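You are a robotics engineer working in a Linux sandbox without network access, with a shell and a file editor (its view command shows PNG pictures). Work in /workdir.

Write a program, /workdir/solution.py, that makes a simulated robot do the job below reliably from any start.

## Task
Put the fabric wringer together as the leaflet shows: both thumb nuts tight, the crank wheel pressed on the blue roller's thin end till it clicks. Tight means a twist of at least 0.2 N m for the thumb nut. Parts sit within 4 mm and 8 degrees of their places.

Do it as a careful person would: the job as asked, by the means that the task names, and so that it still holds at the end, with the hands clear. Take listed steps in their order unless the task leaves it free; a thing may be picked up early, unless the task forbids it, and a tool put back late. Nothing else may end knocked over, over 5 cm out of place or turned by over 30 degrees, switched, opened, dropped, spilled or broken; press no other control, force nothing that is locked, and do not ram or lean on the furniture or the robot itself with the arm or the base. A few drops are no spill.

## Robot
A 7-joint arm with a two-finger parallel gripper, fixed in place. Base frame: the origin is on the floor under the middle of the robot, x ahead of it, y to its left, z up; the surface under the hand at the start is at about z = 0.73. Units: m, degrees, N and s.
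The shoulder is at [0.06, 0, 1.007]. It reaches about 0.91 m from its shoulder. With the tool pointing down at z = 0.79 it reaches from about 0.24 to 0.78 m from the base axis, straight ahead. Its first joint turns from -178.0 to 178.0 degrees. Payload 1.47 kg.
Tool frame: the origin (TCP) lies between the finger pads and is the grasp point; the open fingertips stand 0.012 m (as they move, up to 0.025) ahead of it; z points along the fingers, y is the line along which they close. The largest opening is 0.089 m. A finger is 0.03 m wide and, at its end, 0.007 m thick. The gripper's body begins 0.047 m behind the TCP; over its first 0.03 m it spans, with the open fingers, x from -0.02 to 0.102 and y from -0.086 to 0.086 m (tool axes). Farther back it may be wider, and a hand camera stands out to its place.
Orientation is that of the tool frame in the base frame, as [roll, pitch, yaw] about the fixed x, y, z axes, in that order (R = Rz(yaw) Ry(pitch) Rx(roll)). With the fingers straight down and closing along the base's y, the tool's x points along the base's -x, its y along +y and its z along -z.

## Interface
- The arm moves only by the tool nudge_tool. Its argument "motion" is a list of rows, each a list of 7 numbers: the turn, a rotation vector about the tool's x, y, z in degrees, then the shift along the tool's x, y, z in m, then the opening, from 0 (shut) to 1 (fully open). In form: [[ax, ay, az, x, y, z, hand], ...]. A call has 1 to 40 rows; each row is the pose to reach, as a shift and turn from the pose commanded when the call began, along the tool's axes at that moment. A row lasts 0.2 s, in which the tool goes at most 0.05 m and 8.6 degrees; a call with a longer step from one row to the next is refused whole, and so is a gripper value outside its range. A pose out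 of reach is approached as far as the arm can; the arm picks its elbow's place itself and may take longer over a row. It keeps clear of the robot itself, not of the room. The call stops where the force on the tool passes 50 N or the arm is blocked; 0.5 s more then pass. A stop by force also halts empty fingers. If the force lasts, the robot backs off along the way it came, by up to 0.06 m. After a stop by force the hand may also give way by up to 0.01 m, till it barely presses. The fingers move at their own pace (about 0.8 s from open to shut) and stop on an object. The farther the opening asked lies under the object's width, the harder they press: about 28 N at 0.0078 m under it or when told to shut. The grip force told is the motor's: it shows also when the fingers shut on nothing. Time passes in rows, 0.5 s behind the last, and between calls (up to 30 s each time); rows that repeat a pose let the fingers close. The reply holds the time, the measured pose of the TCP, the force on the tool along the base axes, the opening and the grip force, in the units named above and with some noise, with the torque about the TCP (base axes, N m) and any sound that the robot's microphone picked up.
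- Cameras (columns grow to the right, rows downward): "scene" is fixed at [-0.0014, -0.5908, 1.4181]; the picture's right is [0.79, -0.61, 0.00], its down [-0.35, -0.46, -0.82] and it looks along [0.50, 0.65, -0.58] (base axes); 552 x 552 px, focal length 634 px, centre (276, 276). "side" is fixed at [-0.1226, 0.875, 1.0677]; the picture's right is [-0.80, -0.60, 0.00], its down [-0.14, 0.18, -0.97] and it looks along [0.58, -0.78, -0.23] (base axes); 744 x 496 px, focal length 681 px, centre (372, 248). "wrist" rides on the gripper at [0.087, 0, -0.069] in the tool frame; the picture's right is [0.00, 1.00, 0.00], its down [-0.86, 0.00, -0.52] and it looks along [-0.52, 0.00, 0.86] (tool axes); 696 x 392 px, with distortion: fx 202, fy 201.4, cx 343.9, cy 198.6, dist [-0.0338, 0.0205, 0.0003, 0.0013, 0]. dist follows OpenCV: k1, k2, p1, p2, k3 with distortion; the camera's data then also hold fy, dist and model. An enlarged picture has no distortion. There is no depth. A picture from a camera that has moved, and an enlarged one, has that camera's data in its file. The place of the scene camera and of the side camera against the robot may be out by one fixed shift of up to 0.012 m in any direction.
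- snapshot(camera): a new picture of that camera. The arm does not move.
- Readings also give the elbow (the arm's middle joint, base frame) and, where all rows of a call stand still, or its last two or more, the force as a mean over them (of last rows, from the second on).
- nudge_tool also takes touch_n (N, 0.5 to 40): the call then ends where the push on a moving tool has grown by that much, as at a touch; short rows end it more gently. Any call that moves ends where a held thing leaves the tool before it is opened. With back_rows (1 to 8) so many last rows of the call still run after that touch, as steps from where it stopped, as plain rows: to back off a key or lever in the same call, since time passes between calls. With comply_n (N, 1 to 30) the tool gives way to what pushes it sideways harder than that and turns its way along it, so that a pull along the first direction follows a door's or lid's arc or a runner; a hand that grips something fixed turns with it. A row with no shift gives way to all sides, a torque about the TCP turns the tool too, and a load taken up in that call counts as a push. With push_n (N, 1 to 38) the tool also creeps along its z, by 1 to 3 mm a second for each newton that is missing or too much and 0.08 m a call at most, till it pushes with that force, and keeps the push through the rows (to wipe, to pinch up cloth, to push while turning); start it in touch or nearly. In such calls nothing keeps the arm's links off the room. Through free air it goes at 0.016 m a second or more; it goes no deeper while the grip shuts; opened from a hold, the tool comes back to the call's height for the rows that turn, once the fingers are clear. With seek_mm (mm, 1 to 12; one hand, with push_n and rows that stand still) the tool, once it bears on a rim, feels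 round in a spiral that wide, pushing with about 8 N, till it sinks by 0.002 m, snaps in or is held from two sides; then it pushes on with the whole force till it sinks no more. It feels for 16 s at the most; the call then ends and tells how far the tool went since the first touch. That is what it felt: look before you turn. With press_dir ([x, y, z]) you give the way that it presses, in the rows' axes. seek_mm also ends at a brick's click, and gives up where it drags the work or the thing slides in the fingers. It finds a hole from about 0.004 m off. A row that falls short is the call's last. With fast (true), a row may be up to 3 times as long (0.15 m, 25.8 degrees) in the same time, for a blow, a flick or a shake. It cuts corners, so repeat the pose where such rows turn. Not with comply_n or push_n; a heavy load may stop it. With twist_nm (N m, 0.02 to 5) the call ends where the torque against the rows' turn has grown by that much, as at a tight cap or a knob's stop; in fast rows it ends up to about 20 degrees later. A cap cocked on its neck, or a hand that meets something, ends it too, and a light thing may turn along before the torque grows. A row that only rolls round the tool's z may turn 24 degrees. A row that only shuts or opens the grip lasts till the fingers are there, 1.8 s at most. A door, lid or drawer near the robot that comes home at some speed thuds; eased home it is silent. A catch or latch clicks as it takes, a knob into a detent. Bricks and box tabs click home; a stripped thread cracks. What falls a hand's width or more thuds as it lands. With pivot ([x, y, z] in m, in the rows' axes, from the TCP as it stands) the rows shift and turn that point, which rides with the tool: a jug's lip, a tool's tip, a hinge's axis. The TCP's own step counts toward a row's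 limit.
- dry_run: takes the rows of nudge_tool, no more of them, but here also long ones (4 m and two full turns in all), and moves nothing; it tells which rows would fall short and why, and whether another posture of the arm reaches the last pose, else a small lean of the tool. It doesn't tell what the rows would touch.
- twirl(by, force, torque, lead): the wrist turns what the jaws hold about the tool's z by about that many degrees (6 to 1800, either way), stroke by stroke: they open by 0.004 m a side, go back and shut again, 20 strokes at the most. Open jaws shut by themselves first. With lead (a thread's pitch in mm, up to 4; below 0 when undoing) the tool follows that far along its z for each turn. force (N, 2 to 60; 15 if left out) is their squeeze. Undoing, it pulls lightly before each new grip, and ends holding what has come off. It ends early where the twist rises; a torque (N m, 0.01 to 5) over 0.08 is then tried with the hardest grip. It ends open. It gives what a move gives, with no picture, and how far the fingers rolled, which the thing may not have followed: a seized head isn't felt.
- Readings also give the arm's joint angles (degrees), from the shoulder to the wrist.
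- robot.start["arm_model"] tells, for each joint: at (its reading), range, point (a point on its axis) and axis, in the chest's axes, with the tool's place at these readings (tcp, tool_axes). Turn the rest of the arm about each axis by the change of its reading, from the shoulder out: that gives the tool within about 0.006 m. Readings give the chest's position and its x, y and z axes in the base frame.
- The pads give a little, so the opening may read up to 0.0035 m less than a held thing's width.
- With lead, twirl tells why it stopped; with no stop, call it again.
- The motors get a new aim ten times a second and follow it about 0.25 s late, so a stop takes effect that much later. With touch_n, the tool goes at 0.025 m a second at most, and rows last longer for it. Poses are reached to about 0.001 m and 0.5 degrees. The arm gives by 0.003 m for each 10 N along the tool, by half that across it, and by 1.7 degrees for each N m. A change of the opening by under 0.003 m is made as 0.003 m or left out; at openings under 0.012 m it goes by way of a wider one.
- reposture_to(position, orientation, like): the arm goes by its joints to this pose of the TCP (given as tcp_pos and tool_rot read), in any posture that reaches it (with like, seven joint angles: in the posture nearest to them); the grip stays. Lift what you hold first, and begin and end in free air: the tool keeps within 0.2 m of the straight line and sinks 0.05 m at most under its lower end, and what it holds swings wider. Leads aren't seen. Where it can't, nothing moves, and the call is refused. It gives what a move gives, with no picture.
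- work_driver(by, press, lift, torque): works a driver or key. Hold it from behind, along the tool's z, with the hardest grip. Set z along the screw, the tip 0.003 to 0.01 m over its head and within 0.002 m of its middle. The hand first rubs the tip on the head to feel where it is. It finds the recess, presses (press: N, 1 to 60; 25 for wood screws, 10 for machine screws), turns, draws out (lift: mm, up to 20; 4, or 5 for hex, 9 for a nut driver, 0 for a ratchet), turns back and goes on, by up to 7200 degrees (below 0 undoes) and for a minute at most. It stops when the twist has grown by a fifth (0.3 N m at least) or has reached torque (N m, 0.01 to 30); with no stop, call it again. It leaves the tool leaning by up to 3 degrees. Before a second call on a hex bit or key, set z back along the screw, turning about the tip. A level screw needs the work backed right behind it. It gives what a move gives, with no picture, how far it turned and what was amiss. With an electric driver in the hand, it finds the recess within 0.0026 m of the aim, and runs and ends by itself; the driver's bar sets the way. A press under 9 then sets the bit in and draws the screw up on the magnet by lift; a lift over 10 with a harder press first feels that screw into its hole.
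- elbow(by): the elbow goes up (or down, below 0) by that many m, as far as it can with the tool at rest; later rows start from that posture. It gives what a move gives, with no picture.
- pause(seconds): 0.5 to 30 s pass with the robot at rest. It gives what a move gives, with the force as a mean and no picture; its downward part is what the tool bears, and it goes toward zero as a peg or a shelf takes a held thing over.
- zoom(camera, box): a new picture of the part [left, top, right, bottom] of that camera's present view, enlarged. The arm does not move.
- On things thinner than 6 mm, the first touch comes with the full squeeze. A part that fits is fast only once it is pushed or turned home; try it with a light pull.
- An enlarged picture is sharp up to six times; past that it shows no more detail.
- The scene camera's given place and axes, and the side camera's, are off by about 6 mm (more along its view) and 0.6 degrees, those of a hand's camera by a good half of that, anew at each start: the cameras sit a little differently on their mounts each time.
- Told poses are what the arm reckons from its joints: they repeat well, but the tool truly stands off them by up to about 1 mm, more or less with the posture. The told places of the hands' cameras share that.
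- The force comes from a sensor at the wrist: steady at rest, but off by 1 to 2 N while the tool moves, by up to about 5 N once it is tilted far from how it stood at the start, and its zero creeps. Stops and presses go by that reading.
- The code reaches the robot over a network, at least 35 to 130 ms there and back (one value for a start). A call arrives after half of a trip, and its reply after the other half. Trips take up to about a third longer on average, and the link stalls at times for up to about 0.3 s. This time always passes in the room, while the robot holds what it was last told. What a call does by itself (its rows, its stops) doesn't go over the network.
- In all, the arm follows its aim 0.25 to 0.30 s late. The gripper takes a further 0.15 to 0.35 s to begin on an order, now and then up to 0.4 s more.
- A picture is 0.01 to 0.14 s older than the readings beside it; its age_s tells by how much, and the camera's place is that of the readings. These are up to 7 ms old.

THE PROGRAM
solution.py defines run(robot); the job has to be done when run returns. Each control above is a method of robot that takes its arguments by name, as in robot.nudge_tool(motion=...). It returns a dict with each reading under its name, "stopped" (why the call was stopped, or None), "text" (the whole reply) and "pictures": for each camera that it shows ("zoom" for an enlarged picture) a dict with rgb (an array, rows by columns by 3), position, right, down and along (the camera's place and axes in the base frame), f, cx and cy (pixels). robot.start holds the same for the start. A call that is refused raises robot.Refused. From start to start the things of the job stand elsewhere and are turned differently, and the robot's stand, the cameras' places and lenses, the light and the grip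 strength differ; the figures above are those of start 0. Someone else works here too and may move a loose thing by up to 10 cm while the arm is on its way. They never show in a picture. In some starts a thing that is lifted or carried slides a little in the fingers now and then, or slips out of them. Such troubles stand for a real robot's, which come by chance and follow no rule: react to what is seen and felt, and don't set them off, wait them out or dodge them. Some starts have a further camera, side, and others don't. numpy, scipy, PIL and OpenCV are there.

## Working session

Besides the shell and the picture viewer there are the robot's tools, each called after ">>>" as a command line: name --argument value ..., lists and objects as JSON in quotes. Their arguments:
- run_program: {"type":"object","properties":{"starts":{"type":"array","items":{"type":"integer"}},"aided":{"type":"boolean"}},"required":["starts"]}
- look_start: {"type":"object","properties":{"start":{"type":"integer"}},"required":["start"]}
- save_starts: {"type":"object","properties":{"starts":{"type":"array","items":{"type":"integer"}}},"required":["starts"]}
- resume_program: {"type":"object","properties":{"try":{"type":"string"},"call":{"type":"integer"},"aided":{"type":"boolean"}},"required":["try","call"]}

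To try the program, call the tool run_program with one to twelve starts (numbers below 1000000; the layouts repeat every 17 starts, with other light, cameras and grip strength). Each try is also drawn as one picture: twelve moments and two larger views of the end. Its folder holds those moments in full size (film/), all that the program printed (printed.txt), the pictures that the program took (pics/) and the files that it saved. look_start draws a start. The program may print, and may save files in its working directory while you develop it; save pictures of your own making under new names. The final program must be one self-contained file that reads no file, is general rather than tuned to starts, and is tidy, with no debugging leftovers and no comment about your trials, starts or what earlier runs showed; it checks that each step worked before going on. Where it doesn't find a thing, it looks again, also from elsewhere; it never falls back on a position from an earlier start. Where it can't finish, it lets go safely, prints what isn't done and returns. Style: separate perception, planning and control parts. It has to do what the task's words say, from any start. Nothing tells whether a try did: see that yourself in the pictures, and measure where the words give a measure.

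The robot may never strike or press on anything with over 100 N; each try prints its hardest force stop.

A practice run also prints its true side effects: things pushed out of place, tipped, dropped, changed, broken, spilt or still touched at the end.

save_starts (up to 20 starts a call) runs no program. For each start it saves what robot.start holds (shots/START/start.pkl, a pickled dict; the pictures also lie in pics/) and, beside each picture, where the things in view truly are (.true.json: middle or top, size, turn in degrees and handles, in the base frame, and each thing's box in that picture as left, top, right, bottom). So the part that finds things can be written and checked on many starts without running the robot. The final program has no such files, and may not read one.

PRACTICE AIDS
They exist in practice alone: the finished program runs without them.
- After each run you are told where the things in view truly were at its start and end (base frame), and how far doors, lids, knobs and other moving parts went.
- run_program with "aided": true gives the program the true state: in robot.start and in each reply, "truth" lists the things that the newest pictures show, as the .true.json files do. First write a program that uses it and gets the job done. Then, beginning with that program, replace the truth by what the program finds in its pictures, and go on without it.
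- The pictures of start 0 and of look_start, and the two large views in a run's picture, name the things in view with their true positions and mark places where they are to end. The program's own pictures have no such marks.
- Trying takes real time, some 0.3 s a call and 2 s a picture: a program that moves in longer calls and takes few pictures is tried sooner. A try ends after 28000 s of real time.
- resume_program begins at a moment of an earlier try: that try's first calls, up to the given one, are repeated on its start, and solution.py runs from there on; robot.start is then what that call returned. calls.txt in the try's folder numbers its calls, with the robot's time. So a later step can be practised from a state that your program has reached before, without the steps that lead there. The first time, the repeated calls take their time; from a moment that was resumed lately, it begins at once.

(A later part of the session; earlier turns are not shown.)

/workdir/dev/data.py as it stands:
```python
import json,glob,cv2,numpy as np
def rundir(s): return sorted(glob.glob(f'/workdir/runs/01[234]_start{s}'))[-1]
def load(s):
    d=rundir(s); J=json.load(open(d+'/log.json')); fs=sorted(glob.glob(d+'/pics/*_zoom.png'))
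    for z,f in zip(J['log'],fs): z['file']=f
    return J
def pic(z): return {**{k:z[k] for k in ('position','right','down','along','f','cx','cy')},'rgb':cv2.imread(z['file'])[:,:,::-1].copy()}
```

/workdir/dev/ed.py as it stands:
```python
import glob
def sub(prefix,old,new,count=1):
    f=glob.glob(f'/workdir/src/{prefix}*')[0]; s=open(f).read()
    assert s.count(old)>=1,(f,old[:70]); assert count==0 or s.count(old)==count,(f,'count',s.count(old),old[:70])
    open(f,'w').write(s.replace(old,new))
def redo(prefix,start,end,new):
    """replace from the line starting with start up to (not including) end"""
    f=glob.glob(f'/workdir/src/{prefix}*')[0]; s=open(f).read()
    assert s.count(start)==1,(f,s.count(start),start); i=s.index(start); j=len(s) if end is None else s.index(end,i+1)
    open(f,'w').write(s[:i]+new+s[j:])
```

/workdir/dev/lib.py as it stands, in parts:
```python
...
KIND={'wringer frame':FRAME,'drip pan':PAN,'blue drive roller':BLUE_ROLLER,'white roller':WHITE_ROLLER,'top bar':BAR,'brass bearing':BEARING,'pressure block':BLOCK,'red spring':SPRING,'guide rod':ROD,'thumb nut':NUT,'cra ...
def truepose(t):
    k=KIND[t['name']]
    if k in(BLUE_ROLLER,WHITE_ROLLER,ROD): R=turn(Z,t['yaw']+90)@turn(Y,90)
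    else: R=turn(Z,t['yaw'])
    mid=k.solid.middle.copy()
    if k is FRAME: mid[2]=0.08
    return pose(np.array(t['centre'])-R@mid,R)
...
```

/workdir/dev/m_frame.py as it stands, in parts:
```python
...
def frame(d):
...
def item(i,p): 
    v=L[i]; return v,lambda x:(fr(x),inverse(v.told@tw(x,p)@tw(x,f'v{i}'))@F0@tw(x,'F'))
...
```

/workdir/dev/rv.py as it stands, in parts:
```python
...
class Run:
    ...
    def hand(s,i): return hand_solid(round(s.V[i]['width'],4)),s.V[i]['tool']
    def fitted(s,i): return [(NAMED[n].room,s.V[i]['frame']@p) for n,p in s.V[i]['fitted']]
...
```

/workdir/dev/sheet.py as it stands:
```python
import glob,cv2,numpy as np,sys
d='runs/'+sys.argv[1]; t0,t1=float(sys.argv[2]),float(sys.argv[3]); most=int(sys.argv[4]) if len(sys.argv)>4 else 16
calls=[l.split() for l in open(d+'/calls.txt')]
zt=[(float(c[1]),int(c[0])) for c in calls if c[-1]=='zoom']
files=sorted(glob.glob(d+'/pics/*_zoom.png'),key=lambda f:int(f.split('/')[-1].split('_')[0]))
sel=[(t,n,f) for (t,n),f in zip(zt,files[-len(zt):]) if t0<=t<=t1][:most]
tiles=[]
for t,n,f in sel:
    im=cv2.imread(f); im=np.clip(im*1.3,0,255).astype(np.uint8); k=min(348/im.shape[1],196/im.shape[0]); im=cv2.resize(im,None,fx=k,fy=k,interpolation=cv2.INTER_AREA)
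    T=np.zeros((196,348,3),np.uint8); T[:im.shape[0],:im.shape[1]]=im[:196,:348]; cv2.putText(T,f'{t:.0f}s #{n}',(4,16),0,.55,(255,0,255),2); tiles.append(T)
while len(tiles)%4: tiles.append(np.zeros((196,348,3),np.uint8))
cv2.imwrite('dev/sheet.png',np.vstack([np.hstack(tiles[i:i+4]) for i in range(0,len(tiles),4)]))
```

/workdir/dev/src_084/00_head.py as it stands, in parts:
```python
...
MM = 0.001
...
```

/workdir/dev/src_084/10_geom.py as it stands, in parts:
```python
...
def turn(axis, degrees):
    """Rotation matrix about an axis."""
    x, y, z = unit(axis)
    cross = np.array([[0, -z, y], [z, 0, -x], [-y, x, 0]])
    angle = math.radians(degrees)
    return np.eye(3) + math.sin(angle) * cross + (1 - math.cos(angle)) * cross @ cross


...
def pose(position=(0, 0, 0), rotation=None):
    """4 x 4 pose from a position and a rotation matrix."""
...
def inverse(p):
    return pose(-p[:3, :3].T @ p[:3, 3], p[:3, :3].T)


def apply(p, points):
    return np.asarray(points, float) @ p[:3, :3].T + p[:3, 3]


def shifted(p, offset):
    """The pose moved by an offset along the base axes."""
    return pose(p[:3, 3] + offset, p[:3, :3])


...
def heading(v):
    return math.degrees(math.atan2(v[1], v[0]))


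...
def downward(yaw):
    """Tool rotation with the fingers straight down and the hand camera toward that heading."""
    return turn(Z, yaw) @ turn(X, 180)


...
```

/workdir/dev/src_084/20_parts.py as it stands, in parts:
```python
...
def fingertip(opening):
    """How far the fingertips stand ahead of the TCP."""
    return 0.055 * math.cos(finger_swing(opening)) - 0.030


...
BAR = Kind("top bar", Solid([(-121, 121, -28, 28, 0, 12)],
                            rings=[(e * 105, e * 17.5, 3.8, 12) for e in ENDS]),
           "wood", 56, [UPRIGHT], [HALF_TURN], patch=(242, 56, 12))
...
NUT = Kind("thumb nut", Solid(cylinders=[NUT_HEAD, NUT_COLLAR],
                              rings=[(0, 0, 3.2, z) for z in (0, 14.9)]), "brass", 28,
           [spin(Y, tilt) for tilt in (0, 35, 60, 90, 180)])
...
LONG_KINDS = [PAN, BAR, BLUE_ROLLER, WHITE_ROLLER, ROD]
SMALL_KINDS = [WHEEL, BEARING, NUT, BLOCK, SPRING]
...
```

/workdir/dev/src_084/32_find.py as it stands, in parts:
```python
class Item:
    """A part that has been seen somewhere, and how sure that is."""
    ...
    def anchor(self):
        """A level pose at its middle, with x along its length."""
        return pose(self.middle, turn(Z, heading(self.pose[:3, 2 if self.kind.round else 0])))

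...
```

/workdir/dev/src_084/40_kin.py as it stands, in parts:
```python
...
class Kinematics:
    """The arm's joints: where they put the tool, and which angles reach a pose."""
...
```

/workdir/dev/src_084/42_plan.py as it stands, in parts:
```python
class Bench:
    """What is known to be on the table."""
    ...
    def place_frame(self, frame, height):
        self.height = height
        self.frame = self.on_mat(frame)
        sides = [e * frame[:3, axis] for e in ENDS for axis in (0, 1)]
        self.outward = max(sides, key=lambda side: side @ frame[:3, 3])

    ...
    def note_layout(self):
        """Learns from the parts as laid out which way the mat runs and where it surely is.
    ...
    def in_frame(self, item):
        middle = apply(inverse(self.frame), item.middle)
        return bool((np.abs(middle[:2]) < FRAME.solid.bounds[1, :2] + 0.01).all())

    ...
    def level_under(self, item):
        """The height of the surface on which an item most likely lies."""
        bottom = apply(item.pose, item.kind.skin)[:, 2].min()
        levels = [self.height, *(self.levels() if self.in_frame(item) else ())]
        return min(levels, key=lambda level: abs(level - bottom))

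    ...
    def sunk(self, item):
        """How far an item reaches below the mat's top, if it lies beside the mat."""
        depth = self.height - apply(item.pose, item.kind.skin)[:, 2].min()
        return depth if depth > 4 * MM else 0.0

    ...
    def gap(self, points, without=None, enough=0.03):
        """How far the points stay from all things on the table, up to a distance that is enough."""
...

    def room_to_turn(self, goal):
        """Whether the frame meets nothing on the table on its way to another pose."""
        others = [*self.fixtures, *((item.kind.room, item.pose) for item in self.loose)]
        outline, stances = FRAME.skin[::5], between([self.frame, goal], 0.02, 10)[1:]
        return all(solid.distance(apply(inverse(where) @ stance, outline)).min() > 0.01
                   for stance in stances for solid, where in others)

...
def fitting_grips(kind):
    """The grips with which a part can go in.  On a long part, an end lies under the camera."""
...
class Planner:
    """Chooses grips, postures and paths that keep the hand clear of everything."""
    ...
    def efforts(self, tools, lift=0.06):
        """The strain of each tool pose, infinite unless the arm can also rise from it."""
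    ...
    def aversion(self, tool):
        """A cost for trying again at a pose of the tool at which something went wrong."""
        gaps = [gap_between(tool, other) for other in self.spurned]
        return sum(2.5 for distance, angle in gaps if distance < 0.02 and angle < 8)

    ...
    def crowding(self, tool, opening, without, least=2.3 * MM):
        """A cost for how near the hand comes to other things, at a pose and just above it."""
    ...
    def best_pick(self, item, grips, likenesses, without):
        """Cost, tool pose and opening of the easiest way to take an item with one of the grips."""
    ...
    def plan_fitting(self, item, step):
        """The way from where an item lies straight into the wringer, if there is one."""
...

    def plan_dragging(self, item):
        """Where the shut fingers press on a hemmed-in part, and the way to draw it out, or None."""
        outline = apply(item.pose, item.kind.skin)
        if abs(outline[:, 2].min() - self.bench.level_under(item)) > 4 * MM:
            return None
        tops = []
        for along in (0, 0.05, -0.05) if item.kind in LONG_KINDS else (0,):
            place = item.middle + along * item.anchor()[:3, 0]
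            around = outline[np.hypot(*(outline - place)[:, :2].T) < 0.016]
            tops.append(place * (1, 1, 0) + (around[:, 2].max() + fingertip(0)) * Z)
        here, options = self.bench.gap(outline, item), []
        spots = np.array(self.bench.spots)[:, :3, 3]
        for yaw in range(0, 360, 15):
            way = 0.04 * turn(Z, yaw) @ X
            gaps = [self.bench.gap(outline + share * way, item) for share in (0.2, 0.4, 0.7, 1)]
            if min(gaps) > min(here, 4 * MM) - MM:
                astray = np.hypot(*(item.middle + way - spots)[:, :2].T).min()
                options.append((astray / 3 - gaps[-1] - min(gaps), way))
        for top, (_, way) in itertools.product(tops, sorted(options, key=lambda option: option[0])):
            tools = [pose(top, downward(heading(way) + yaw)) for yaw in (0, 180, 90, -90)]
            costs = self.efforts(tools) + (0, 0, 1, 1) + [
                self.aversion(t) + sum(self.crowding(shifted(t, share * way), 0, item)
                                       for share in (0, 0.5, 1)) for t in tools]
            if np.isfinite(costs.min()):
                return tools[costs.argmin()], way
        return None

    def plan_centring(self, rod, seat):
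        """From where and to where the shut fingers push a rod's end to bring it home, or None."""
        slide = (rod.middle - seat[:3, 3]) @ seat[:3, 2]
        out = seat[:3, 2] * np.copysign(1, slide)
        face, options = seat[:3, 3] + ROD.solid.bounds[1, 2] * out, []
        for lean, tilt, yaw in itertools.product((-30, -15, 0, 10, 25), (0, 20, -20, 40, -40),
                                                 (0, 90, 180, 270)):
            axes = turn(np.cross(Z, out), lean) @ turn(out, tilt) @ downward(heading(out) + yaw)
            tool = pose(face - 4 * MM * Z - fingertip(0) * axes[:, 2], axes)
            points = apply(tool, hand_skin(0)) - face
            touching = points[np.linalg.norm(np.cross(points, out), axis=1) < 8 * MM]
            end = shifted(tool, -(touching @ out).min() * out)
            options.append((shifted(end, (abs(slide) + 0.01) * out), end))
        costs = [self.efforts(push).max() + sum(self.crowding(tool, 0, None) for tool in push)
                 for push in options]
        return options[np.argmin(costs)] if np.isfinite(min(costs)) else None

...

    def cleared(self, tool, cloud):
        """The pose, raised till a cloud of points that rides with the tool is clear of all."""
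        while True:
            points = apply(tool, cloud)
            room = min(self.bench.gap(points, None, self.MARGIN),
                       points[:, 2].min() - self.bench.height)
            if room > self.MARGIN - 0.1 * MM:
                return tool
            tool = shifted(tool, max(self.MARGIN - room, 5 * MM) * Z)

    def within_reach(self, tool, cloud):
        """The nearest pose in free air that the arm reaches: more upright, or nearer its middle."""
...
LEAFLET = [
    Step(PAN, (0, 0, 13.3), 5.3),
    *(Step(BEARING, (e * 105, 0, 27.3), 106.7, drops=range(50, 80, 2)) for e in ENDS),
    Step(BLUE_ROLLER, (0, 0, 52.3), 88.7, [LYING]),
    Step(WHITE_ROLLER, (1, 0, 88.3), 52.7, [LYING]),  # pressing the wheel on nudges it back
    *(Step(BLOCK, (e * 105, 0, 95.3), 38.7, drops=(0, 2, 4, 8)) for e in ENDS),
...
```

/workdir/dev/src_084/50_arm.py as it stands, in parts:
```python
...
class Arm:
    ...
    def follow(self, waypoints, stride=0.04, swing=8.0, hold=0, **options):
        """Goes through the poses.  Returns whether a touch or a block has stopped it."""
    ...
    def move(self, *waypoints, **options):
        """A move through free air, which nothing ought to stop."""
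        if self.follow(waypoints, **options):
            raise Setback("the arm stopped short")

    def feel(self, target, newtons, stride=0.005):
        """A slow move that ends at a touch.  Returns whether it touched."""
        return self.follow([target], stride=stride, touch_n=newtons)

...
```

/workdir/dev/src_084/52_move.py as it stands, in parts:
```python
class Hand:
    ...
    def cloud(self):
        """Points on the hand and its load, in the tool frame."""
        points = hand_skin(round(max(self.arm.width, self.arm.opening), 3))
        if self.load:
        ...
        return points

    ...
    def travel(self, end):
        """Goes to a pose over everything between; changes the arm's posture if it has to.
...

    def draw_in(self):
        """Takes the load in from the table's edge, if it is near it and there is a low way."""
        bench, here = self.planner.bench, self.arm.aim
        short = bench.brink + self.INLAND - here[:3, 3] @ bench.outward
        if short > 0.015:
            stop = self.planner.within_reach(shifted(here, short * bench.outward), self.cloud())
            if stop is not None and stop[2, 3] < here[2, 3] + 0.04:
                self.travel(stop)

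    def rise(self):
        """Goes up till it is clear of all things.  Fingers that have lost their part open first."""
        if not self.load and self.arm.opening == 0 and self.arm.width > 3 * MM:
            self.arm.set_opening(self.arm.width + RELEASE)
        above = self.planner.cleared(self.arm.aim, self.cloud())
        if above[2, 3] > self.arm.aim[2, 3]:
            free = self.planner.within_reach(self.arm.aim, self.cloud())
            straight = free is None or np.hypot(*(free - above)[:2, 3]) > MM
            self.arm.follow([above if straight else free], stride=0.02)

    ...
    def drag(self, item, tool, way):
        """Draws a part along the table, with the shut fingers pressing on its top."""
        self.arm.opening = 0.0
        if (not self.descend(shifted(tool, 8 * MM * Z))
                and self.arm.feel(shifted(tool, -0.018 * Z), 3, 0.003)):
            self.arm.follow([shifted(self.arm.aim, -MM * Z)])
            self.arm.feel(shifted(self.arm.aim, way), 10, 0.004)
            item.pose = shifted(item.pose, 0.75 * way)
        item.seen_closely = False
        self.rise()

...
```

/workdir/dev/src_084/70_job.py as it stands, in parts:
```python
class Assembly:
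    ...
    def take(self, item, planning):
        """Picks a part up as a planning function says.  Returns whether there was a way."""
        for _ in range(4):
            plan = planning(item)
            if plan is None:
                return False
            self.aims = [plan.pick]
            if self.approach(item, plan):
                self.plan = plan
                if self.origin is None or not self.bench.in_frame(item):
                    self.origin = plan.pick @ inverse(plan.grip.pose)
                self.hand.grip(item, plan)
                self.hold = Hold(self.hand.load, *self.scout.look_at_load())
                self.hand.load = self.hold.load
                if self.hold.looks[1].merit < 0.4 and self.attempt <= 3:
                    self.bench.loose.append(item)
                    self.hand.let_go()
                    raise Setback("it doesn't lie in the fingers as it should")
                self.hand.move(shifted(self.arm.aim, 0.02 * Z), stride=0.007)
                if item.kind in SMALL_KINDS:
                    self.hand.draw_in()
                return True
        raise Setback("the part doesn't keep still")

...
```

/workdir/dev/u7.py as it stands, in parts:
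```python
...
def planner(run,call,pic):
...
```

```bash
cd /workdir && cat dev/dropin.py | head -40; python - <<'EOF'
import json,glob,numpy as np
d='/workdir/runs/084_start206'
calls=[l.split() for l in open(d+'/calls.txt')]
tw=[c for c in calls if c[-1]=='twirl']; print(tw)
n0=int(tw[-1][0])
zs=[c for c in calls if c[-1]=='zoom']
fs=sorted(glob.glob(d+'/pics/*_zoom.json'),key=lambda f:int(f.split('/')[-1].split('_')[0]))[-len(zs):]
Z={int(c[0]):f for c,f in zip(zs,fs)}
for c in calls[n0:n0+40]:
    print(*c, np.round(json.load(open(Z[int(c[0])]))['position'],3) if int(c[0]) in Z else '')
EOF
```

```text
_lu=Assembly.line_up; _D.done=set()
def _line_up(s,st):
    n=len(s.bench.fitted); rng=np.random.default_rng(int(abs(s.bench.frame[0,3])*1e6)+n)
    where={1:(rng.uniform(-45,45),rng.uniform(-12,12)),2:(rng.uniform(-50,50),rng.choice([-44,44])),5:(rng.uniform(-50,50),rng.choice([-44,44,-44])),8:(rng.uniform(-50,50),-43),10:(rng.uniform(-70,70),rng.uniform(-8,8))}.get(n)
    if where is not None and n not in _D.done:
        _D.done.add(n); l=s.hand.load; f=s.bench.frame
        R=s.arm.aim[:3,:3] if n<3 or n==10 else downward(heading(f[:3,1]*np.sign(where[1])))@turn(Y,-25)
        T=pose(apply(f,np.array([*where,20])*MM)-R@l.middle,R)
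        try:
            s.hand.travel(s.hand.free_pose(T)); L('DROP',st.kind.name,apply(inverse(f)@s.arm.tool,l.middle)*1e3)
        except Dropped: raise
        except Setback: L('nodrop')
        s.arm.set_opening(s.arm.width+.012); s.arm.rest(); raise Dropped
    if n==11: raise SystemExit
    return _lu(s,st)
Assembly.line_up=_line_up
_r2=run
def run(robot):
    try: _r2(robot)
    except SystemExit: print('enough')
[['432', '720.3', 's', 'twirl'], ['434', '784.1', 's', 'twirl'], ['436', '820.0', 's', 'twirl']]
437 821.3 s nudge_tool 
438 822.6 s nudge_tool 
439 823.5 s nudge_tool 
440 823.7 s dry_run 
441 825.8 s nudge_tool 
442 825.9 s zoom [0.558 0.077 1.105]
443 826.3 s dry_run 
444 828.2 s nudge_tool 
445 828.3 s zoom [0.476 0.048 1.16 ]
446 828.5 s dry_run 
447 831.8 s nudge_tool 
448 831.9 s zoom [ 0.548 -0.193  1.159]
449 832.2 s dry_run 
450 835.6 s nudge_tool 
451 835.8 s zoom [0.529 0.077 1.159]
452 836.0 s dry_run 
453 839.5 s nudge_tool 
454 839.6 s zoom [0.552 0.347 1.158]
455 839.8 s dry_run 
456 842.4 s nudge_tool 
457 842.5 s zoom [0.661 0.226 1.159]
458 842.8 s dry_run 
459 846.5 s nudge_tool 
460 846.6 s zoom [ 0.658 -0.073  1.159]
461 847.0 s dry_run 
462 850.4 s nudge_tool 
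463 850.6 s zoom [ 0.389 -0.072  1.159]
464 850.8 s dry_run 
465 854.5 s nudge_tool 
466 854.6 s zoom [0.39  0.227 1.16 ]
467 854.9 s dry_run 
468 859.1 s nudge_tool 
469 859.3 s zoom [0.554 0.565 1.158]
470 859.5 s dry_run 
471 868.4 s nudge_tool 
472 869.4 s nudge_tool 
473 869.5 s zoom [ 0.556 -0.423  1.16 ]
474 869.8 s dry_run 
475 874.5 s nudge_tool 
476 874.6 s zoom [0.61  0.064 1.058]
```

```bash
cd /workdir && python - <<'EOF'
import json,glob,numpy as np
d='/workdir/runs/084_start206'
calls=[l.split() for l in open(d+'/calls.txt')]
zs=[c for c in calls if c[-1]=='zoom']
fs=sorted(glob.glob(d+'/pics/*_zoom.json'),key=lambda f:int(f.split('/')[-1].split('_')[0]))[-len(zs):]
Z={int(c[0]):f for c,f in zip(zs,fs)}
for c in calls[385:432]:
    print(*c, np.round(json.load(open(Z[int(c[0])]))['position'],3) if int(c[0]) in Z else '')
EOF
python dev/sheet.py 084_start206 570 680 12
```

```text
386 583.0 s nudge_tool 
387 584.7 s nudge_tool 
388 586.0 s nudge_tool 
389 586.9 s nudge_tool 
390 587.2 s dry_run 
391 590.8 s nudge_tool 
392 591.0 s zoom [0.648 0.163 1.075]
393 592.6 s dry_run 
394 596.8 s nudge_tool 
395 597.0 s zoom [ 0.515 -0.074  0.909]
396 597.1 s dry_run 
397 599.0 s nudge_tool 
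398 599.1 s zoom [0.515 0.001 0.909]
399 604.7 s dry_run 
400 606.3 s nudge_tool 
401 607.4 s nudge_tool 
402 609.2 s nudge_tool 
403 610.7 s nudge_tool 
404 610.8 s zoom [0.514 0.001 0.836]
405 612.4 s nudge_tool 
406 613.1 s dry_run 
407 616.4 s nudge_tool 
408 616.5 s zoom [ 0.614 -0.18   0.91 ]
409 616.6 s dry_run 
410 618.5 s nudge_tool 
411 618.6 s zoom [ 0.627 -0.106  0.909]
412 624.0 s dry_run 
413 625.6 s nudge_tool 
414 626.7 s nudge_tool 
415 628.5 s nudge_tool 
416 630.3 s nudge_tool 
417 630.4 s zoom [ 0.625 -0.105  0.836]
418 632.0 s nudge_tool 
419 632.4 s dry_run 
420 634.9 s nudge_tool 
421 635.0 s dry_run 
422 637.3 s nudge_tool 
423 637.4 s zoom [0.592 0.058 1.015]
424 638.9 s nudge_tool 
425 639.0 s zoom [0.591 0.059 1.009]
426 640.5 s nudge_tool 
427 641.3 s nudge_tool 
428 642.9 s nudge_tool 
429 653.5 s nudge_tool 
430 654.7 s nudge_tool 
431 655.8 s nudge_tool 
432 720.3 s twirl 
```

View /workdir/dev/sheet.png

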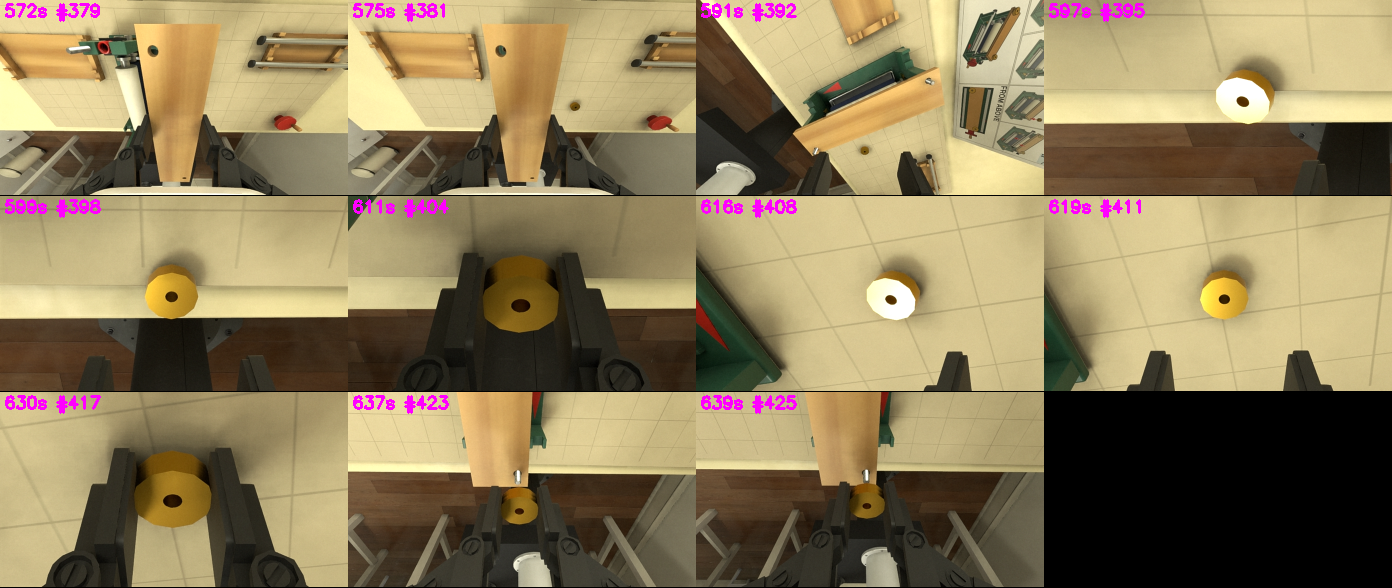

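```bash
cd /workdir/dev && cat lib.py | head -30 && grep -n "class Item" -A32 ../src/30_view.py ../src/32_find.py | head -60; grep -h " drag " ../runs/*/log.txt | head -20; grep -l " drag " ../runs/*/log.txt
```

```text
import sys,glob,time,pickle,json; sys.path.insert(0,'/workdir/dev')
for _f in sorted(glob.glob('/workdir/src/*.py')): exec(compile(open(_f).read(),_f,'exec'))
from data import *
np.set_printoptions(precision=2,suppress=True,linewidth=170)
KIND={'wringer frame':FRAME,'drip pan':PAN,'blue drive roller':BLUE_ROLLER,'white roller':WHITE_ROLLER,'top bar':BAR,'brass bearing':BEARING,'pressure block':BLOCK,'red spring':SPRING,'guide rod':ROD,'thumb nut':NUT,'crank wheel':WHEEL}
def truepose(t):
    k=KIND[t['name']]
    if k in(BLUE_ROLLER,WHITE_ROLLER,ROD): R=turn(Z,t['yaw']+90)@turn(Y,90)
    else: R=turn(Z,t['yaw'])
    mid=k.solid.middle.copy()
    if k is FRAME: mid[2]=0.08
    return pose(np.array(t['centre'])-R@mid,R)
def overlay(view,sightings,gain=1.2):
    im=np.clip(view.rgb[:,:,::-1]*float(gain),0,255).astype(np.uint8).copy()
    for s in sightings:
        for p in s.trace()[1]:
            x,y=int(p[0]),int(p[1])
            if 1<=x<im.shape[1] and 0<=y<im.shape[0]: im[y,x]=(255,0,255); im[y,x-1]=(255,255,255)
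    return im
def sheet(ims,cols,out='/workdir/dev/m.png',scale=1):
    if scale!=1: ims=[cv2.resize(i,None,fx=scale,fy=scale,interpolation=cv2.INTER_AREA) for i in ims]
    H=max(i.shape[0] for i in ims); W=max(i.shape[1] for i in ims); M=np.zeros(((len(ims)+cols-1)//cols*H,cols*W,3),np.uint8)
    for k,i in enumerate(ims): M[k//cols*H:k//cols*H+i.shape[0],k%cols*W:k%cols*W+i.shape[1]]=i if i.ndim==3 else i[...,None]
    cv2.imwrite(out,M)
def label(im,t): cv2.putText(im,str(t),(3,14),0,.5,(255,255,0),1); return im
../src/32_find.py:3:class Item:
../src/32_find.py-4-    """A part that has been seen somewhere, and how sure that is."""
../src/32_find.py-5-
../src/32_find.py-6-    def __init__(self, kind, where, merit=1.0):
../src/32_find.py-7-        self.kind, self.pose, self.merit = kind, where, merit
../src/32_find.py-8-        self.share, self.seen_closely, self.stale = 1.0, False, False
../src/32_find.py-9-
../src/32_find.py-10-    @property
../src/32_find.py-11-    def body(self):
../src/32_find.py-12-        return self.kind.solid, self.pose
../src/32_find.py-13-
../src/32_find.py-14-    @property
../src/32_find.py-15-    def middle(self):
../src/32_find.py-16-        return apply(self.pose, self.kind.solid.middle)
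../src/32_find.py-17-
../src/32_find.py-18-    def anchor(self):
../src/32_find.py-19-        """A level pose at its middle, with x along its length."""
../src/32_find.py-20-        return pose(self.middle, turn(Z, heading(self.pose[:3, 2 if self.kind.round else 0])))
../src/32_find.py-21-
../src/32_find.py-22-    def surroundings(self, margin):
../src/32_find.py-23-        """The corners of a box around it."""
../src/32_find.py-24-        solid = self.kind.solid
../src/32_find.py-25-        return apply(self.pose, solid.corners + margin * np.sign(solid.corners - solid.middle))
../src/32_find.py-26-
../src/32_find.py-27-    def nearest_likeness(self, other):
../src/32_find.py-28-        """Of the poses that look just like its own, the one turned least from another pose."""
../src/32_find.py-29-        same = max((self.pose @ like for like in self.kind.likenesses),
../src/32_find.py-30-                   key=lambda p: np.trace(p[:3, :3].T @ other[:3, :3]))
../src/32_find.py-31-        if self.kind.round:
../src/32_find.py-32-            return pose(same[:3, 3], aligning(other[:3, 2], same[:3, 2]) @ other[:3, :3])
../src/32_find.py-33-        return same
../src/32_find.py-34-
../src/32_find.py-35-    def clashes(self, other):
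83 147s  drag drip pan [-28.3  28.3   0. ]
92 160s  drag drip pan [-40.   0.   0.]
57 100s  drag drip pan [-28.3  28.3   0. ]
511 928s  drag thumb nut [38.6 10.4  0. ]
523 945s  drag thumb nut [34.6 20.   0. ]
535 962s  drag thumb nut [34.6 20.   0. ]
547 977s  drag thumb nut [38.6 10.4  0. ]
559 994s  drag thumb nut [38.6 10.4  0. ]
571 1011s  drag thumb nut [28.3 28.3  0. ]
583 1029s  drag thumb nut [28.3 28.3  0. ]
595 1046s  drag thumb nut [28.3 28.3  0. ]
607 1065s  drag thumb nut [34.6 20.   0. ]
619 1081s  drag thumb nut [34.6 20.   0. ]
631 1103s  drag thumb nut [34.6 20.   0. ]
652 1132s  drag thumb nut [10.4 38.6  0. ]
664 1148s  drag thumb nut [34.6 20.   0. ]
211 368s  drag bearing [ -0. -40.   0.]
225 408s  drag bearing [ 0. 40.  0.]
239 448s  drag bearing [ -0. -40.   0.]
253 487s  drag bearing [ 0. 40.  0.]
../runs/027_start14/log.txt
../runs/027_start4/log.txt
../runs/029_start16/log.txt
../runs/037_start51/log.txt
../runs/037_start56/log.txt
../runs/038_start51/log.txt
../runs/039_start75/log.txt
../runs/042_start85/log.txt
../runs/061_start148/log.txt
../runs/062_start146/log.txt
../runs/076_start172/log.txt
../runs/078_start170/log.txt
```

```bash
cd /workdir && for r in 027_start14 029_start16 062_start146 076_start172 078_start170; do echo == $r; grep -B3 -A4 " drag " runs/$r/log.txt | grep -v locate | cut -c1-170 | head -14; done
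```

```text
== 027_start14
77 136s   find pan76
77 136s  confirm drip pan pic18 [-3.8  2.9 -5.8][12.2  6.8 -0.5] up 0.97 z -5.8 true[ 1.9 -0.8  5.6] tilt0
81 143s   feel True from [ 0.1 -0.9 -0.2] at [331.5 -61.4  28.1] off [ 0.1 -0.1  8.1] F [0.1 0.1 0.4] T [-3.  2.  1.] w 0.0
83 147s  drag drip pan [-28.3  28.3   0. ]
83 147s  inspect drip pan
86 151s   find pan68
86 151s  confirm drip pan pic19 [11.8  0.1  0.6][ -7.8 -10.5   0.1] up 1.0 z -6.6 true[4.4 1.7 6.3] tilt0
90 157s   feel True from [-0.  -0.9 -0.2] at [291.2 -62.   28. ] off [ 0.1  0.1 10.9] F [0.  0.1 0.1] T [-1. -1.  0.] w 0.0
92 160s  drag drip pan [-40.   0.   0.]
92 160s  inspect drip pan
95 163s   find pan79
95 163s  confirm drip pan pic20 [4.6 2.8 6.2][-4.3  3.6  1. ] up 1.0 z 0.0 true[ 0.8  0.5 -0.4] tilt0
98 168s   find pan89
== 029_start16
505 912s  confirm thumb nut pic113 [-2.1  0.1 -2.2][ 1.  12.2  0. ] up 0.65 z -3.4 true[-1.2 -1.7  0.3] tilt53
509 925s   feel True from [ 0.3 -0.4 -0.5] at [  31.8 -231.2   37.6] off [ 0.   0.3 15.4] F [0.3 0.  0.1] T [0. 1. 1.] w 0.0
510 927s   ! nudge_tool stopped in row 4: the force on the tool passed its limit at 50 N (the readings are from after the stop); the commanded pose is now the measured on
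511 928s  drag thumb nut [38.6 10.4  0. ]
511 928s  inspect thumb nut
517 932s  confirm thumb nut pic115 [ 22.4 -16.8  20.7][  0.2 -32.9  -0. ] up 0.96 z -7.6 true[ 0.3 -0.3 -0.8] tilt16
521 941s   feel True from [ 0.  -0.8 -0.9] at [  33.7 -234.5   34.2] off [-0.1 -0.2 18. ] F [-0.3  0.   0.2] T [ 0. -2. -1.] w 0.0
523 945s  drag thumb nut [34.6 20.   0. ]
523 945s  inspect thumb nut
529 949s  confirm thumb nut pic117 [ 27.7 -10.9   8.8][-0.1 -2.3  0. ] up 0.97 z -7.4 true[ 0.4  0.  -1.1] tilt15
533 958s   feel True from [-0.3 -1.  -0.8] at [  34.3 -235.7   33.6] off [-0.4 -0.4 17.6] F [0.3 0.4 0.4] T [-5.  5. -1.] w 0.0
535 962s  drag thumb nut [34.6 20.   0. ]
535 962s  inspect thumb nut
541 966s  confirm thumb nut pic119 [25.7 -9.2  6.3][0.5 1.6 0. ] up 0.96 z -8.0 true[-0.1  0.7 -0.5] tilt17
== 062_start146
200 393s   feel False from [-0.  -1.1 -0.6] at [ 50.3 -52.   48. ] off [ 0.  -1.1 -0.6] F [0.2 0.2 0.2] T [-2.  3.  0.] w 0.0
201 394s   feel True from [ 0.  -1.1 -0.6] at [ 50.2 -52.2  46. ] off [-0.  -1.3 23.4] F [-0.1 -0.2  0.4] T [ 6. -1.  1.] w 0.0
203 398s   feel False from [-0.  -1.1  0.7] at [ 30.2 -86.8  45.2] off [-0.3 -1.2 -0.1] F [ 0.2  0.5 -2.3] T [-2.  1.  0.] w 0.0
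204 399s  drag drip pan [-38.6 -10.4   0. ]
204 399s  inspect drip pan
210 405s  confirm drip pan pic29 [ 0.7 -1.1  4.4][-2.9  1.1 -6.2] up 1.0 z 17.7 true[-1.6  0.8 -0.2] tilt0
215 429s   feel False from [ 0.2 -0.6 -0.1] at [ 31.1 -75.7  54.5] off [-0.  -0.9  0. ] F [ 0.4 -0.1 -0.2] T [-1.  6.  1.] w 0.0
216 432s   feel True from [-0.  -0.9  0. ] at [ 30.9 -75.9  38.8] off [-0.2 -1.1 10.3] F [-0.7 -0.2  1.8] T [ 1. -3. -1.] w 0.0
218 435s   feel False from [-0.2 -1.1  0.9] at [ -7.6 -64.7  41. ] off [0.  0.1 3.1] F [-0.4 -0.4  3.1] T [8. 3. 0.] w 0.0
219 436s  drag drip pan [-20.   34.6   0. ]
225 444s  confirm drip pan pic31 [-1.4 11.7 -3.8][ 3.  -1.   0.3] up 1.0 z 13.3 true[-0.2 -1.4  2.2] tilt4
231 449s  confirm drip pan pic33 [-1.9 -0.5  0. ][ 0.   0.  -0.1] up 1.0 z 13.3 true[ 1.3 -0.1  2.2] tilt4
== 076_start172
112 204s   feel False from [-0.2  0.1 -0.2] at [140.5 285.4  46.9] off [-0.3  0.8 -0.3] F [-0.   0.3  0.2] T [-8. -1.  0.] w 0.0
113 205s   feel True from [-0.3  0.8 -0.3] at [140.5 284.9  39. ] off [-0.3  0.3 17.8] F [-0.1  0.   0.9] T [-2.  6.  1.] w 0.0
115 209s   feel False from [-0.4  0.1  0.9] at [105.6 264.6  37.7] off [-0.4 -0.2 -0.4] F [ 0.5 -0.5 -2.7] T [ 4. -9. -2.] w 0.0
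116 210s  drag thumb nut [34.6 20.   0. ]
116 210s  inspect thumb nut
122 215s   way_up -1.0 [0.57, 0.66]
122 215s  confirm thumb nut pic28 [22.5 -1.1 -0. ][0. 0. 0.] up -1.0 z 14.9 true[-1.2 -0.8 -1.2] tilt180
== 078_start170
251 652s   feel False from [-0.2  0.3  0.1] at [188.6 -95.5  46.5] off [-0.2 -0.  -0.7] F [ 0.1  0.2 -0. ] T [-2.  3.  1.] w 0.0
252 654s   feel True from [-0.2 -0.  -0.7] at [188.5 -95.   39.1] off [-0.3  0.5 17.9] F [-0.5  0.1  1.1] T [ 2. -3.  1.] w 0.0
254 658s   feel False from [-0.2  0.6  1. ] at [ 167.8 -130.    37.9] off [-0.7 -0.1 -0.2] F [ 1.1 -0.4 -3.5] T [ 0.  1. -2.] w 0.0
255 658s  drag thumb nut [-34.6  20.    0. ]
261 663s   way_up 1.0 [0.11, 0.04]
261 663s  confirm thumb nut pic62 [0.4 1.1 0.6][ 0.6 -0.3  0. ] up 1.0 z 0.0 true[-0.  -0.4 -0.7] tilt0
261 663s  pick thumb nut cost 0.3 tilt 0 0 drop 0 open 44 [-66. -17.  36. 155.  15.  40.  -2.]
```

```bash
cd /workdir/dev && cat > t_drag.py <<'EOF'
exec(open('/workdir/dev/lib.py').read())
def bench_for(s,n):
    J=load(s); st=pickle.load(open(f'/workdir/shots/{s}/start.pkl','rb')); K=Kinematics(st)
    T=[t for t in J['truth'] if t['name'] in KIND]; B=Bench(.739); B.place_frame(truepose(T[0]),.739)
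    B.loose=[Item(KIND[t['name']],truepose(t)) for t in T[1:]]; B.note_layout()
    for q in LEAFLET[:n]:
        B.loose.remove(next(i for i in B.loose if i.kind is q.kind)); B.fitted.append((q.kind,q.seats[0]))
    return B,Planner(K,B,np.array([.087,0,-.069]))
def play(B,P,item,step,most=6):
    out=[]
    for _ in range(most):
        if P.plan_fitting(item,step): return True,out
        d=P.plan_dragging(item)
        if not d: return False,out
        out.append((round(heading(d[1])),round(np.linalg.norm(d[1])*1e3))); item.pose=shifted(item.pose,d[1])
    return False,out
if __name__=='__main__':
    part=int(sys.argv[1]); res=[]
    if part==0:
        B,P=bench_for(11,9); bar=next(i for i in B.loose if i.kind is BAR); bar.pose=pose((.541,.097,.739),turn(Z,-99))
        nut=next(i for i in B.loose if i.kind is NUT); nut.pose=pose((.489,.043,.739)); print('198',B.frame[:3,3],play(B,P,bar,LEAFLET[9]),flush=True)
    for s in list(range(17))[part::2]:
        rng=np.random.default_rng(s)
        for n in (9,9,9,0,0,4,12):
            B,P=bench_for(s,n); step=LEAFLET[n]; item=next(i for i in B.loose if i.kind is step.kind); home=item.pose; B.loose.remove(item)
            for _ in range(3000):
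                at=B.frame@pose((rng.uniform(-.16,.16),rng.uniform(-.16,.16),0),turn(Z,rng.normal(0,20)))@step.kind.rests[0]
                others=[i for i in B.loose if i.kind in SMALL_KINDS]; keep=B.loose; B.loose=[i for i in keep if i not in others]
                g=B.gap(apply(at,step.kind.skin)); B.loose=keep
                if .001<g<.012 and B.gap(apply(at,step.kind.skin))>.0005 and not B.in_frame(Item(step.kind,at)) and at[:3,3]@B.outward<B.far-.04: break
            else: continue
            item.pose=at; B.loose.append(item); t=time.time(); ok,out=play(B,P,item,step); res.append(ok)
            print(s,step.kind.name,(apply(inverse(B.frame),at[:3,3])*1e3).round()[:2],'OK' if ok else 'FAIL',out,f'{time.time()-t:.0f}s',flush=True)
    print('sum',sum(res),len(res))
EOF
(OMP_NUM_THREADS=1 timeout 560 python t_drag.py 0 > dra.txt 2>&1 & OMP_NUM_THREADS=1 timeout 560 python t_drag.py 1 > drb.txt 2>&1; wait); grep -h "198\|FAIL\|sum\|Error" dra.txt drb.txt; cat dra.txt drb.txt | grep -c "OK \[(" ; cat dra.txt drb.txt | wc -l
```

```text
198 [0.64 0.02 0.74] (False, [])
2 top bar [120. -95.] FAIL [(135, 40), (-135, 40), (30, 40), (-150, 40), (30, 40), (-150, 40)] 2s
4 top bar [-133.  141.] FAIL [] 4s
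4 top bar [47. 91.] FAIL [(90, 40)] 8s
4 top bar [ 82. 120.] FAIL [] 4s
4 drip pan [-106.  109.] FAIL [(-15, 40)] 7s
4 drip pan [-126.  119.] FAIL [] 4s
8 guide rod [-14.  79.] FAIL [] 7s
10 top bar [-115.  130.] FAIL [(105, 40)] 6s
10 top bar [101. 122.] FAIL [(-15, 40)] 8s
10 drip pan [-78. 107.] FAIL [(90, 40)] 5s
14 top bar [ 83. 135.] FAIL [] 4s
14 top bar [-91. 144.] FAIL [] 4s
14 drip pan [100. 108.] FAIL [(105, 40)] 5s
14 drip pan [-60.  99.] FAIL [(90, 40)] 5s
14 guide rod [-27. -78.] FAIL [] 8s
sum 48 63
1 drip pan [ 98. 106.] FAIL [(15, 40)] 6s
3 top bar [-135.  117.] FAIL [] 4s
3 drip pan [-92. 118.] FAIL [(90, 40)] 6s
3 drip pan [-122.  142.] FAIL [] 5s
15 top bar [-24. 118.] FAIL [] 5s
15 drip pan [93. 94.] FAIL [(75, 40), (135, 40), (135, 40), (-45, 40), (135, 40), (-45, 40)] 10s
sum 50 56
16
122
```

```bash
cd /workdir/dev && cat > e_drag.py <<'EOF'
from ed import *
redo('42_plan','    def plan_dragging(self, item):','    def plan_centring(self','''    def ways_out(self, item):
        """The shifts by which a part can slide without meeting anything, the best first."""
        kind, bench, options = item.kind, self.bench, []
        outline, long = apply(item.pose, kind.skin), kind in LONG_KINDS
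        least = min(bench.gap(outline, item), 4 * MM) - MM
        for yaw in heading(item.anchor()[:3, 0]) + np.arange(0, 360, 15):
            for centimetres in range(1, 13 if long else 5):
                way = centimetres / 100 * turn(Z, yaw) @ X
                gap, astray = bench.gap(outline + way, item), bench.astray(item.middle + way)
                if gap < least or astray > max(0.05, bench.astray(item.middle)):
                    break
                if centimetres % 4 == 0:
                    moved = Item(kind, shifted(item.pose, way))
                    freed = long and np.isfinite(
                        self.best_pick(moved, fitting_grips(kind), kind.likenesses, item)[0])
                    options.append((astray / 3 - gap + centimetres / 500 - 0.1 * freed, way))
        return [way for _, way in sorted(options, key=lambda option: option[0])]

    def plan_dragging(self, item):
        """Where the shut fingers press on a hemmed-in part, and the way to draw it out, or None."""
        outline = apply(item.pose, item.kind.skin)
        if abs(outline[:, 2].min() - self.bench.level_under(item)) > 4 * MM:
            return None
        tops = []
        for along in (0, 0.05, -0.05) if item.kind in LONG_KINDS else (0,):
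            place = item.middle + along * item.anchor()[:3, 0]
            around = outline[np.hypot(*(outline - place)[:, :2].T) < 0.016]
            tops.append(place * (1, 1, 0) + (around[:, 2].max() + fingertip(0)) * Z)
        for way, top in itertools.product(self.ways_out(item)[:12], tops):
            tools = [pose(top, downward(heading(way) + yaw)) for yaw in (0, 180, 90, -90)]
            costs = np.maximum(self.efforts(tools), self.efforts([shifted(t, way) for t in tools]))
            costs += (0, 0, 1, 1)
            for index in np.flatnonzero(np.isfinite(costs)):
                costs[index] += self.aversion(tools[index]) + sum(
                    self.crowding(shifted(tools[index], share * way), 0, item)
                    for share in (0, 0.33, 0.67, 1))
            if np.isfinite(costs.min()):
                return tools[costs.argmin()], way
        return None

''')
sub('42_plan','''    def room_to_turn(self, goal):
''','''    def astray(self, point):
        """How far a point lies from where the mat surely is."""
        return np.hypot(*(np.array(self.spots)[:, :2, 3] - point[:2]).T).min()

    def room_to_turn(self, goal):
''')
sub('52_move','''            self.arm.follow([shifted(self.arm.aim, -MM * Z)])
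            self.arm.feel(shifted(self.arm.aim, way), 10, 0.004)
            item.pose = shifted(item.pose, 0.75 * way)
''','''            start = shifted(self.arm.aim, -MM * Z)
            self.arm.follow([start])
            self.arm.feel(shifted(start, way), 10, 0.004)
            item.pose = shifted(item.pose, 0.85 * (self.arm.aim - start)[:3, 3] * (1, 1, 0))
''')
EOF
python e_drag.py && (OMP_NUM_THREADS=1 timeout 570 python t_drag.py 0 > dra.txt 2>&1 & OMP_NUM_THREADS=1 timeout 570 python t_drag.py 1 > drb.txt 2>&1; wait); grep -h "198\|FAIL\|sum\|Error" dra.txt drb.txt; cat dra.txt drb.txt | grep "OK \[(" ; cat dra.txt drb.txt | wc -l
```

```text
198 [0.64 0.02 0.74] (True, [(-99, 80)])
4 top bar [-133.  141.] FAIL [] 0s
4 top bar [47. 91.] FAIL [(119, 40), (149, 40), (-46, 40)] 2s
4 top bar [ 82. 120.] FAIL [] 0s
4 drip pan [-106.  109.] FAIL [] 0s
4 drip pan [-126.  119.] FAIL [] 0s
8 guide rod [-14.  79.] FAIL [] 3s
10 top bar [-115.  130.] FAIL [] 0s
10 top bar [101. 122.] FAIL [(-46, 40)] 1s
10 drip pan [-78. 107.] FAIL [(123, 40)] 1s
10 drip pan [-117.  114.] FAIL [(-66, 40)] 1s
14 top bar [ 83. 135.] FAIL [] 0s
14 top bar [-91. 144.] FAIL [] 0s
14 drip pan [100. 108.] FAIL [] 0s
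14 guide rod [-27. -78.] FAIL [] 19s
sum 49 63
1 drip pan [ 98. 106.] FAIL [] 0s
3 top bar [-135.  117.] FAIL [] 0s
3 drip pan [-92. 118.] FAIL [] 0s
3 drip pan [-122.  142.] FAIL [] 1s
5 drip pan [-111.   93.] FAIL [] 0s
15 top bar [-24. 118.] FAIL [] 0s
15 drip pan [93. 94.] FAIL [] 0s
sum 49 56
2 top bar [-121.  100.] OK [(-126, 40)] 1s
2 top bar [120. -95.] OK [(85, 40)] 0s
2 drip pan [-158.   86.] OK [(-162, 80)] 1s
2 drip pan [-97.  97.] OK [(-150, 40)] 1s
6 top bar [-121. -100.] OK [(150, 40)] 1s
8 top bar [-101.  -98.] OK [(-129, 40)] 2s
8 drip pan [-23.  88.] OK [(-25, 40)] 1s
12 top bar [119. 114.] OK [(-175, 120)] 1s
12 top bar [129.  97.] OK [(-160, 120)] 1s
12 top bar [ 93. 104.] OK [(-178, 120)] 1s
14 drip pan [-60.  99.] OK [(-35, 40)] 1s
3 top bar [124. -92.] OK [(-154, 40)] 2s
5 drip pan [ 51. 103.] OK [(70, 40)] 1s
7 top bar [ 109. -124.] OK [(134, 40)] 1s
9 top bar [ 94. -98.] OK [(177, 40)] 2s
11 drip pan [ 99. 121.] OK [(130, 40), (85, 80)] 1s
122
```

```bash
cd /workdir/dev && cat > e_drag2.py <<'EOF'
from ed import *
sub('42_plan','self.ways_out(item)[:12]','self.ways_out(item)')
sub('42_plan','astray > max(0.05, bench.astray(item.middle)):','astray > max(0.05, bench.astray(item.middle) + 0.015):')
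sub('42_plan','''    def cleared(self, tool, cloud):
''','''    def way_inland(self, tool, cloud, distance):
        """The shift, just over the mat, that takes a load farthest in from the table's edge."""
        outward, points, ways = self.bench.outward, apply(tool, cloud), [0 * X]
        least = self.bench.gap(points, None, 6 * MM) - MM
        for angle in (0, 25, -25, 50, -50):
            for length in np.arange(0.01, distance, 0.01):
                way = length * turn(Z, angle) @ outward
                if self.bench.gap(points + way, None, 6 * MM) < least:
                    break
                ways.append(way)
        within = np.isfinite(self.efforts([shifted(tool, way) for way in ways], 0.03))
        return max(itertools.compress(ways, within), key=lambda way: way @ outward, default=0 * X)

    def cleared(self, tool, cloud):
''')
redo('52_move','    def draw_in(self):','    def rise(self):','''    def outboard(self):
        """How much too near the table's edge the hand is for carrying a small part."""
        bench = self.planner.bench
        return bench.brink + self.INLAND - self.arm.aim[:3, 3] @ bench.outward

    def lift(self):
        """Lifts the load.  A small one, which might roll, is taken in from the table's edge."""
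        bench, small = self.planner.bench, self.load.kind in SMALL_KINDS
        held = Item(self.load.kind, self.arm.aim @ self.load.pose)
        if small and self.outboard() > 0.015 and not bench.in_frame(held):
            low = shifted(self.arm.aim, (bench.sunk(held) + 3.5 * MM) * Z)
            way = self.planner.way_inland(low, self.cloud(), self.outboard())
            self.arm.follow([low, shifted(low, way)], stride=0.005, touch_n=8)
        self.move(shifted(self.arm.aim, 0.02 * Z), stride=0.007)
        if small and self.outboard() > 0.015:
            here = self.arm.aim
            inland = shifted(here, self.outboard() * bench.outward)
            stop = self.planner.within_reach(inland, self.cloud())
            if stop is not None and stop[2, 3] < here[2, 3] + 0.04:
                self.travel(stop)

''')
sub('70_job','''                self.hand.move(shifted(self.arm.aim, 0.02 * Z), stride=0.007)
                if item.kind in SMALL_KINDS:
                    self.hand.draw_in()
''','''                self.hand.lift()
''')
EOF
python e_drag2.py && (OMP_NUM_THREADS=1 timeout 570 python t_drag.py 0 > dra.txt 2>&1 & OMP_NUM_THREADS=1 timeout 570 python t_drag.py 1 > drb.txt 2>&1; wait); grep -h "198\|FAIL\|sum\|Error" dra.txt drb.txt; sed -n 1,58p ../src/50_arm.py; sed -n 84,96p ../src/50_arm.py; sed -n 120,161p ../src/50_arm.py
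```

```text
198 [0.64 0.02 0.74] (True, [(-99, 80)])
4 top bar [-133.  141.] FAIL [] 0s
4 top bar [ 82. 120.] FAIL [] 1s
4 drip pan [-126.  119.] FAIL [] 1s
8 guide rod [-14.  79.] FAIL [] 7s
14 top bar [ 83. 135.] FAIL [] 1s
14 top bar [-91. 144.] FAIL [] 1s
14 guide rod [-27. -78.] FAIL [] 37s
sum 56 63
3 top bar [-135.  117.] FAIL [] 1s
3 drip pan [-92. 118.] FAIL [] 0s
3 drip pan [-122.  142.] FAIL [] 1s
5 drip pan [-111.   93.] FAIL [] 0s
15 top bar [-24. 118.] FAIL [] 0s
15 drip pan [93. 94.] FAIL [] 0s
sum 50 56


# ======================================================================================
# Control
# ======================================================================================

class Setback(Exception):
    """A step went wrong in a way that a fresh look and another try may mend."""


class Dropped(Setback):
    """The part has left the fingers."""

    def __init__(self):
        super().__init__("the part left the fingers")


class Arm:
    """Moves the tool by poses in the base frame and keeps the latest readings."""

    GIVE = 0.3 * MM

    def __init__(self, robot):
        self.robot, self.clicked = robot, False
        self._read(robot.start)
        self.aim = self.tool
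        self.opening = self.width

    def _read(self, reply):
        rotation = Rotation.from_euler("xyz", reply["tool_rot"], degrees=True).as_matrix()
        self.tool = pose(reply["tcp_pos"], rotation)
        self.joints = np.array(reply["joint angles"])
        self.force = np.array(reply.get("mean force") or reply["ft_force"])
        self.torque = np.array(reply["wrist_torque"])
        self.width = reply["grip_width"]
        self.text = reply["text"]
        heard = [line for line in self.text.splitlines() if line.startswith("heard")]
        self.clicked |= any("snap" in line or "click" in line for line in heard)

    def _rows(self, poses):
        """The poses as rows of a motion, whose turns run on past half a turn."""
        rows, turned, opening = [], np.zeros(3), min(1, self.opening / FULL_OPENING)
        for step in (inverse(self.aim) @ p for p in poses):
            short = rotation_vector(step[:3, :3])
            turned = min(short, short - 360 * unit(short), key=lambda v: np.linalg.norm(v - turned))
            rows.append([*turned.tolist(), *step[:3, 3].tolist(), opening])
        return rows

    def _track(self, expected):
        """Keeps the commanded pose in step with the measured one, past the arm's small scatter."""
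        shift = self.tool[:3, 3] - expected[:3, 3]
        lean = rotation_vector(self.tool[:3, :3] @ expected[:3, :3].T)
        slack = 0.8 * MM + 0.3 * MM * np.linalg.norm(self.force)
        shift -= np.clip(shift, -slack, slack)
        lean -= np.clip(lean, -0.5, 0.5)
        rotation = turn(lean, np.linalg.norm(lean)) @ expected[:3, :3]
        self.aim = pose(expected[:3, 3] + shift, rotation)

            raise Dropped

    def _nearest_on(self, poses):
        fine = between(poses, 0.2 * MM, 0.3)
        places = np.array([p[:3, 3] + 0.03 * p[:3, 0] for p in fine])
        here = self.tool[:3, 3] + 0.03 * self.tool[:3, 0]
        return fine[np.linalg.norm(places - here, axis=1).argmin()]

    def move(self, *waypoints, **options):
        """A move through free air, which nothing ought to stop."""
        if self.follow(waypoints, **options):
            raise Setback("the arm stopped short")

    def true_up(self):
        """Takes out most of the small miss between the commanded pose and the measured one."""
        miss = np.clip(self.aim[:3, 3] - self.tool[:3, 3], -MM, MM)
        self.follow([shifted(self.aim, 0.7 * miss)])

    def set_opening(self, opening):
        self.opening = max(0.0, opening)
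        self.follow([self.aim])

    def reaches(self, waypoints):
        """Whether the arm, from its present posture, gets through the poses."""
        stride, swing = 0.05, 12.0
        while len(poses := between([self.aim, *waypoints], stride, swing)[1:]) > 40:
            stride, swing, waypoints = stride * 1.3, swing * 1.3, waypoints[::-2][::-1]
        return "every row is in reach" in self.robot.dry_run(motion=self._rows(poses))["text"]

    def reposture(self, target, joints):
        """Goes to a pose by way of the joints.  Returns whether there was a way."""
        angles = Rotation.from_matrix(target[:3, :3]).as_euler("xyz", degrees=True)
        try:
            reply = self.robot.reposture_to(position=target[:3, 3].tolist(),
                                            orientation=angles.tolist(), like=joints.tolist())
        except self.robot.Refused:
            return False
        self._read(reply)
        self._track(target)
        if reply["stopped"]:
            self._halt(reply["stopped"])
            raise Setback("the arm stopped short")
        return True

    def rest(self):
        """Stands still for a moment, for a steady reading of the force."""
        self._read(self.robot.pause(seconds=0.5))

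    def twirl(self, degrees, pitch, torque=None):
        """Screws what is between the fingers.  Returns how far, and why it stopped, if it did."""
        limit = {"torque": torque} if torque else {}
        reply = self.robot.twirl(by=float(np.clip(degrees, -1800, 1800)), lead=pitch / MM, **limit)
        self._read(reply)
        self.aim, self.opening = self.tool, self.width
        return abs(reply["fingers rolled"]), reply["stopped"] or ""
```

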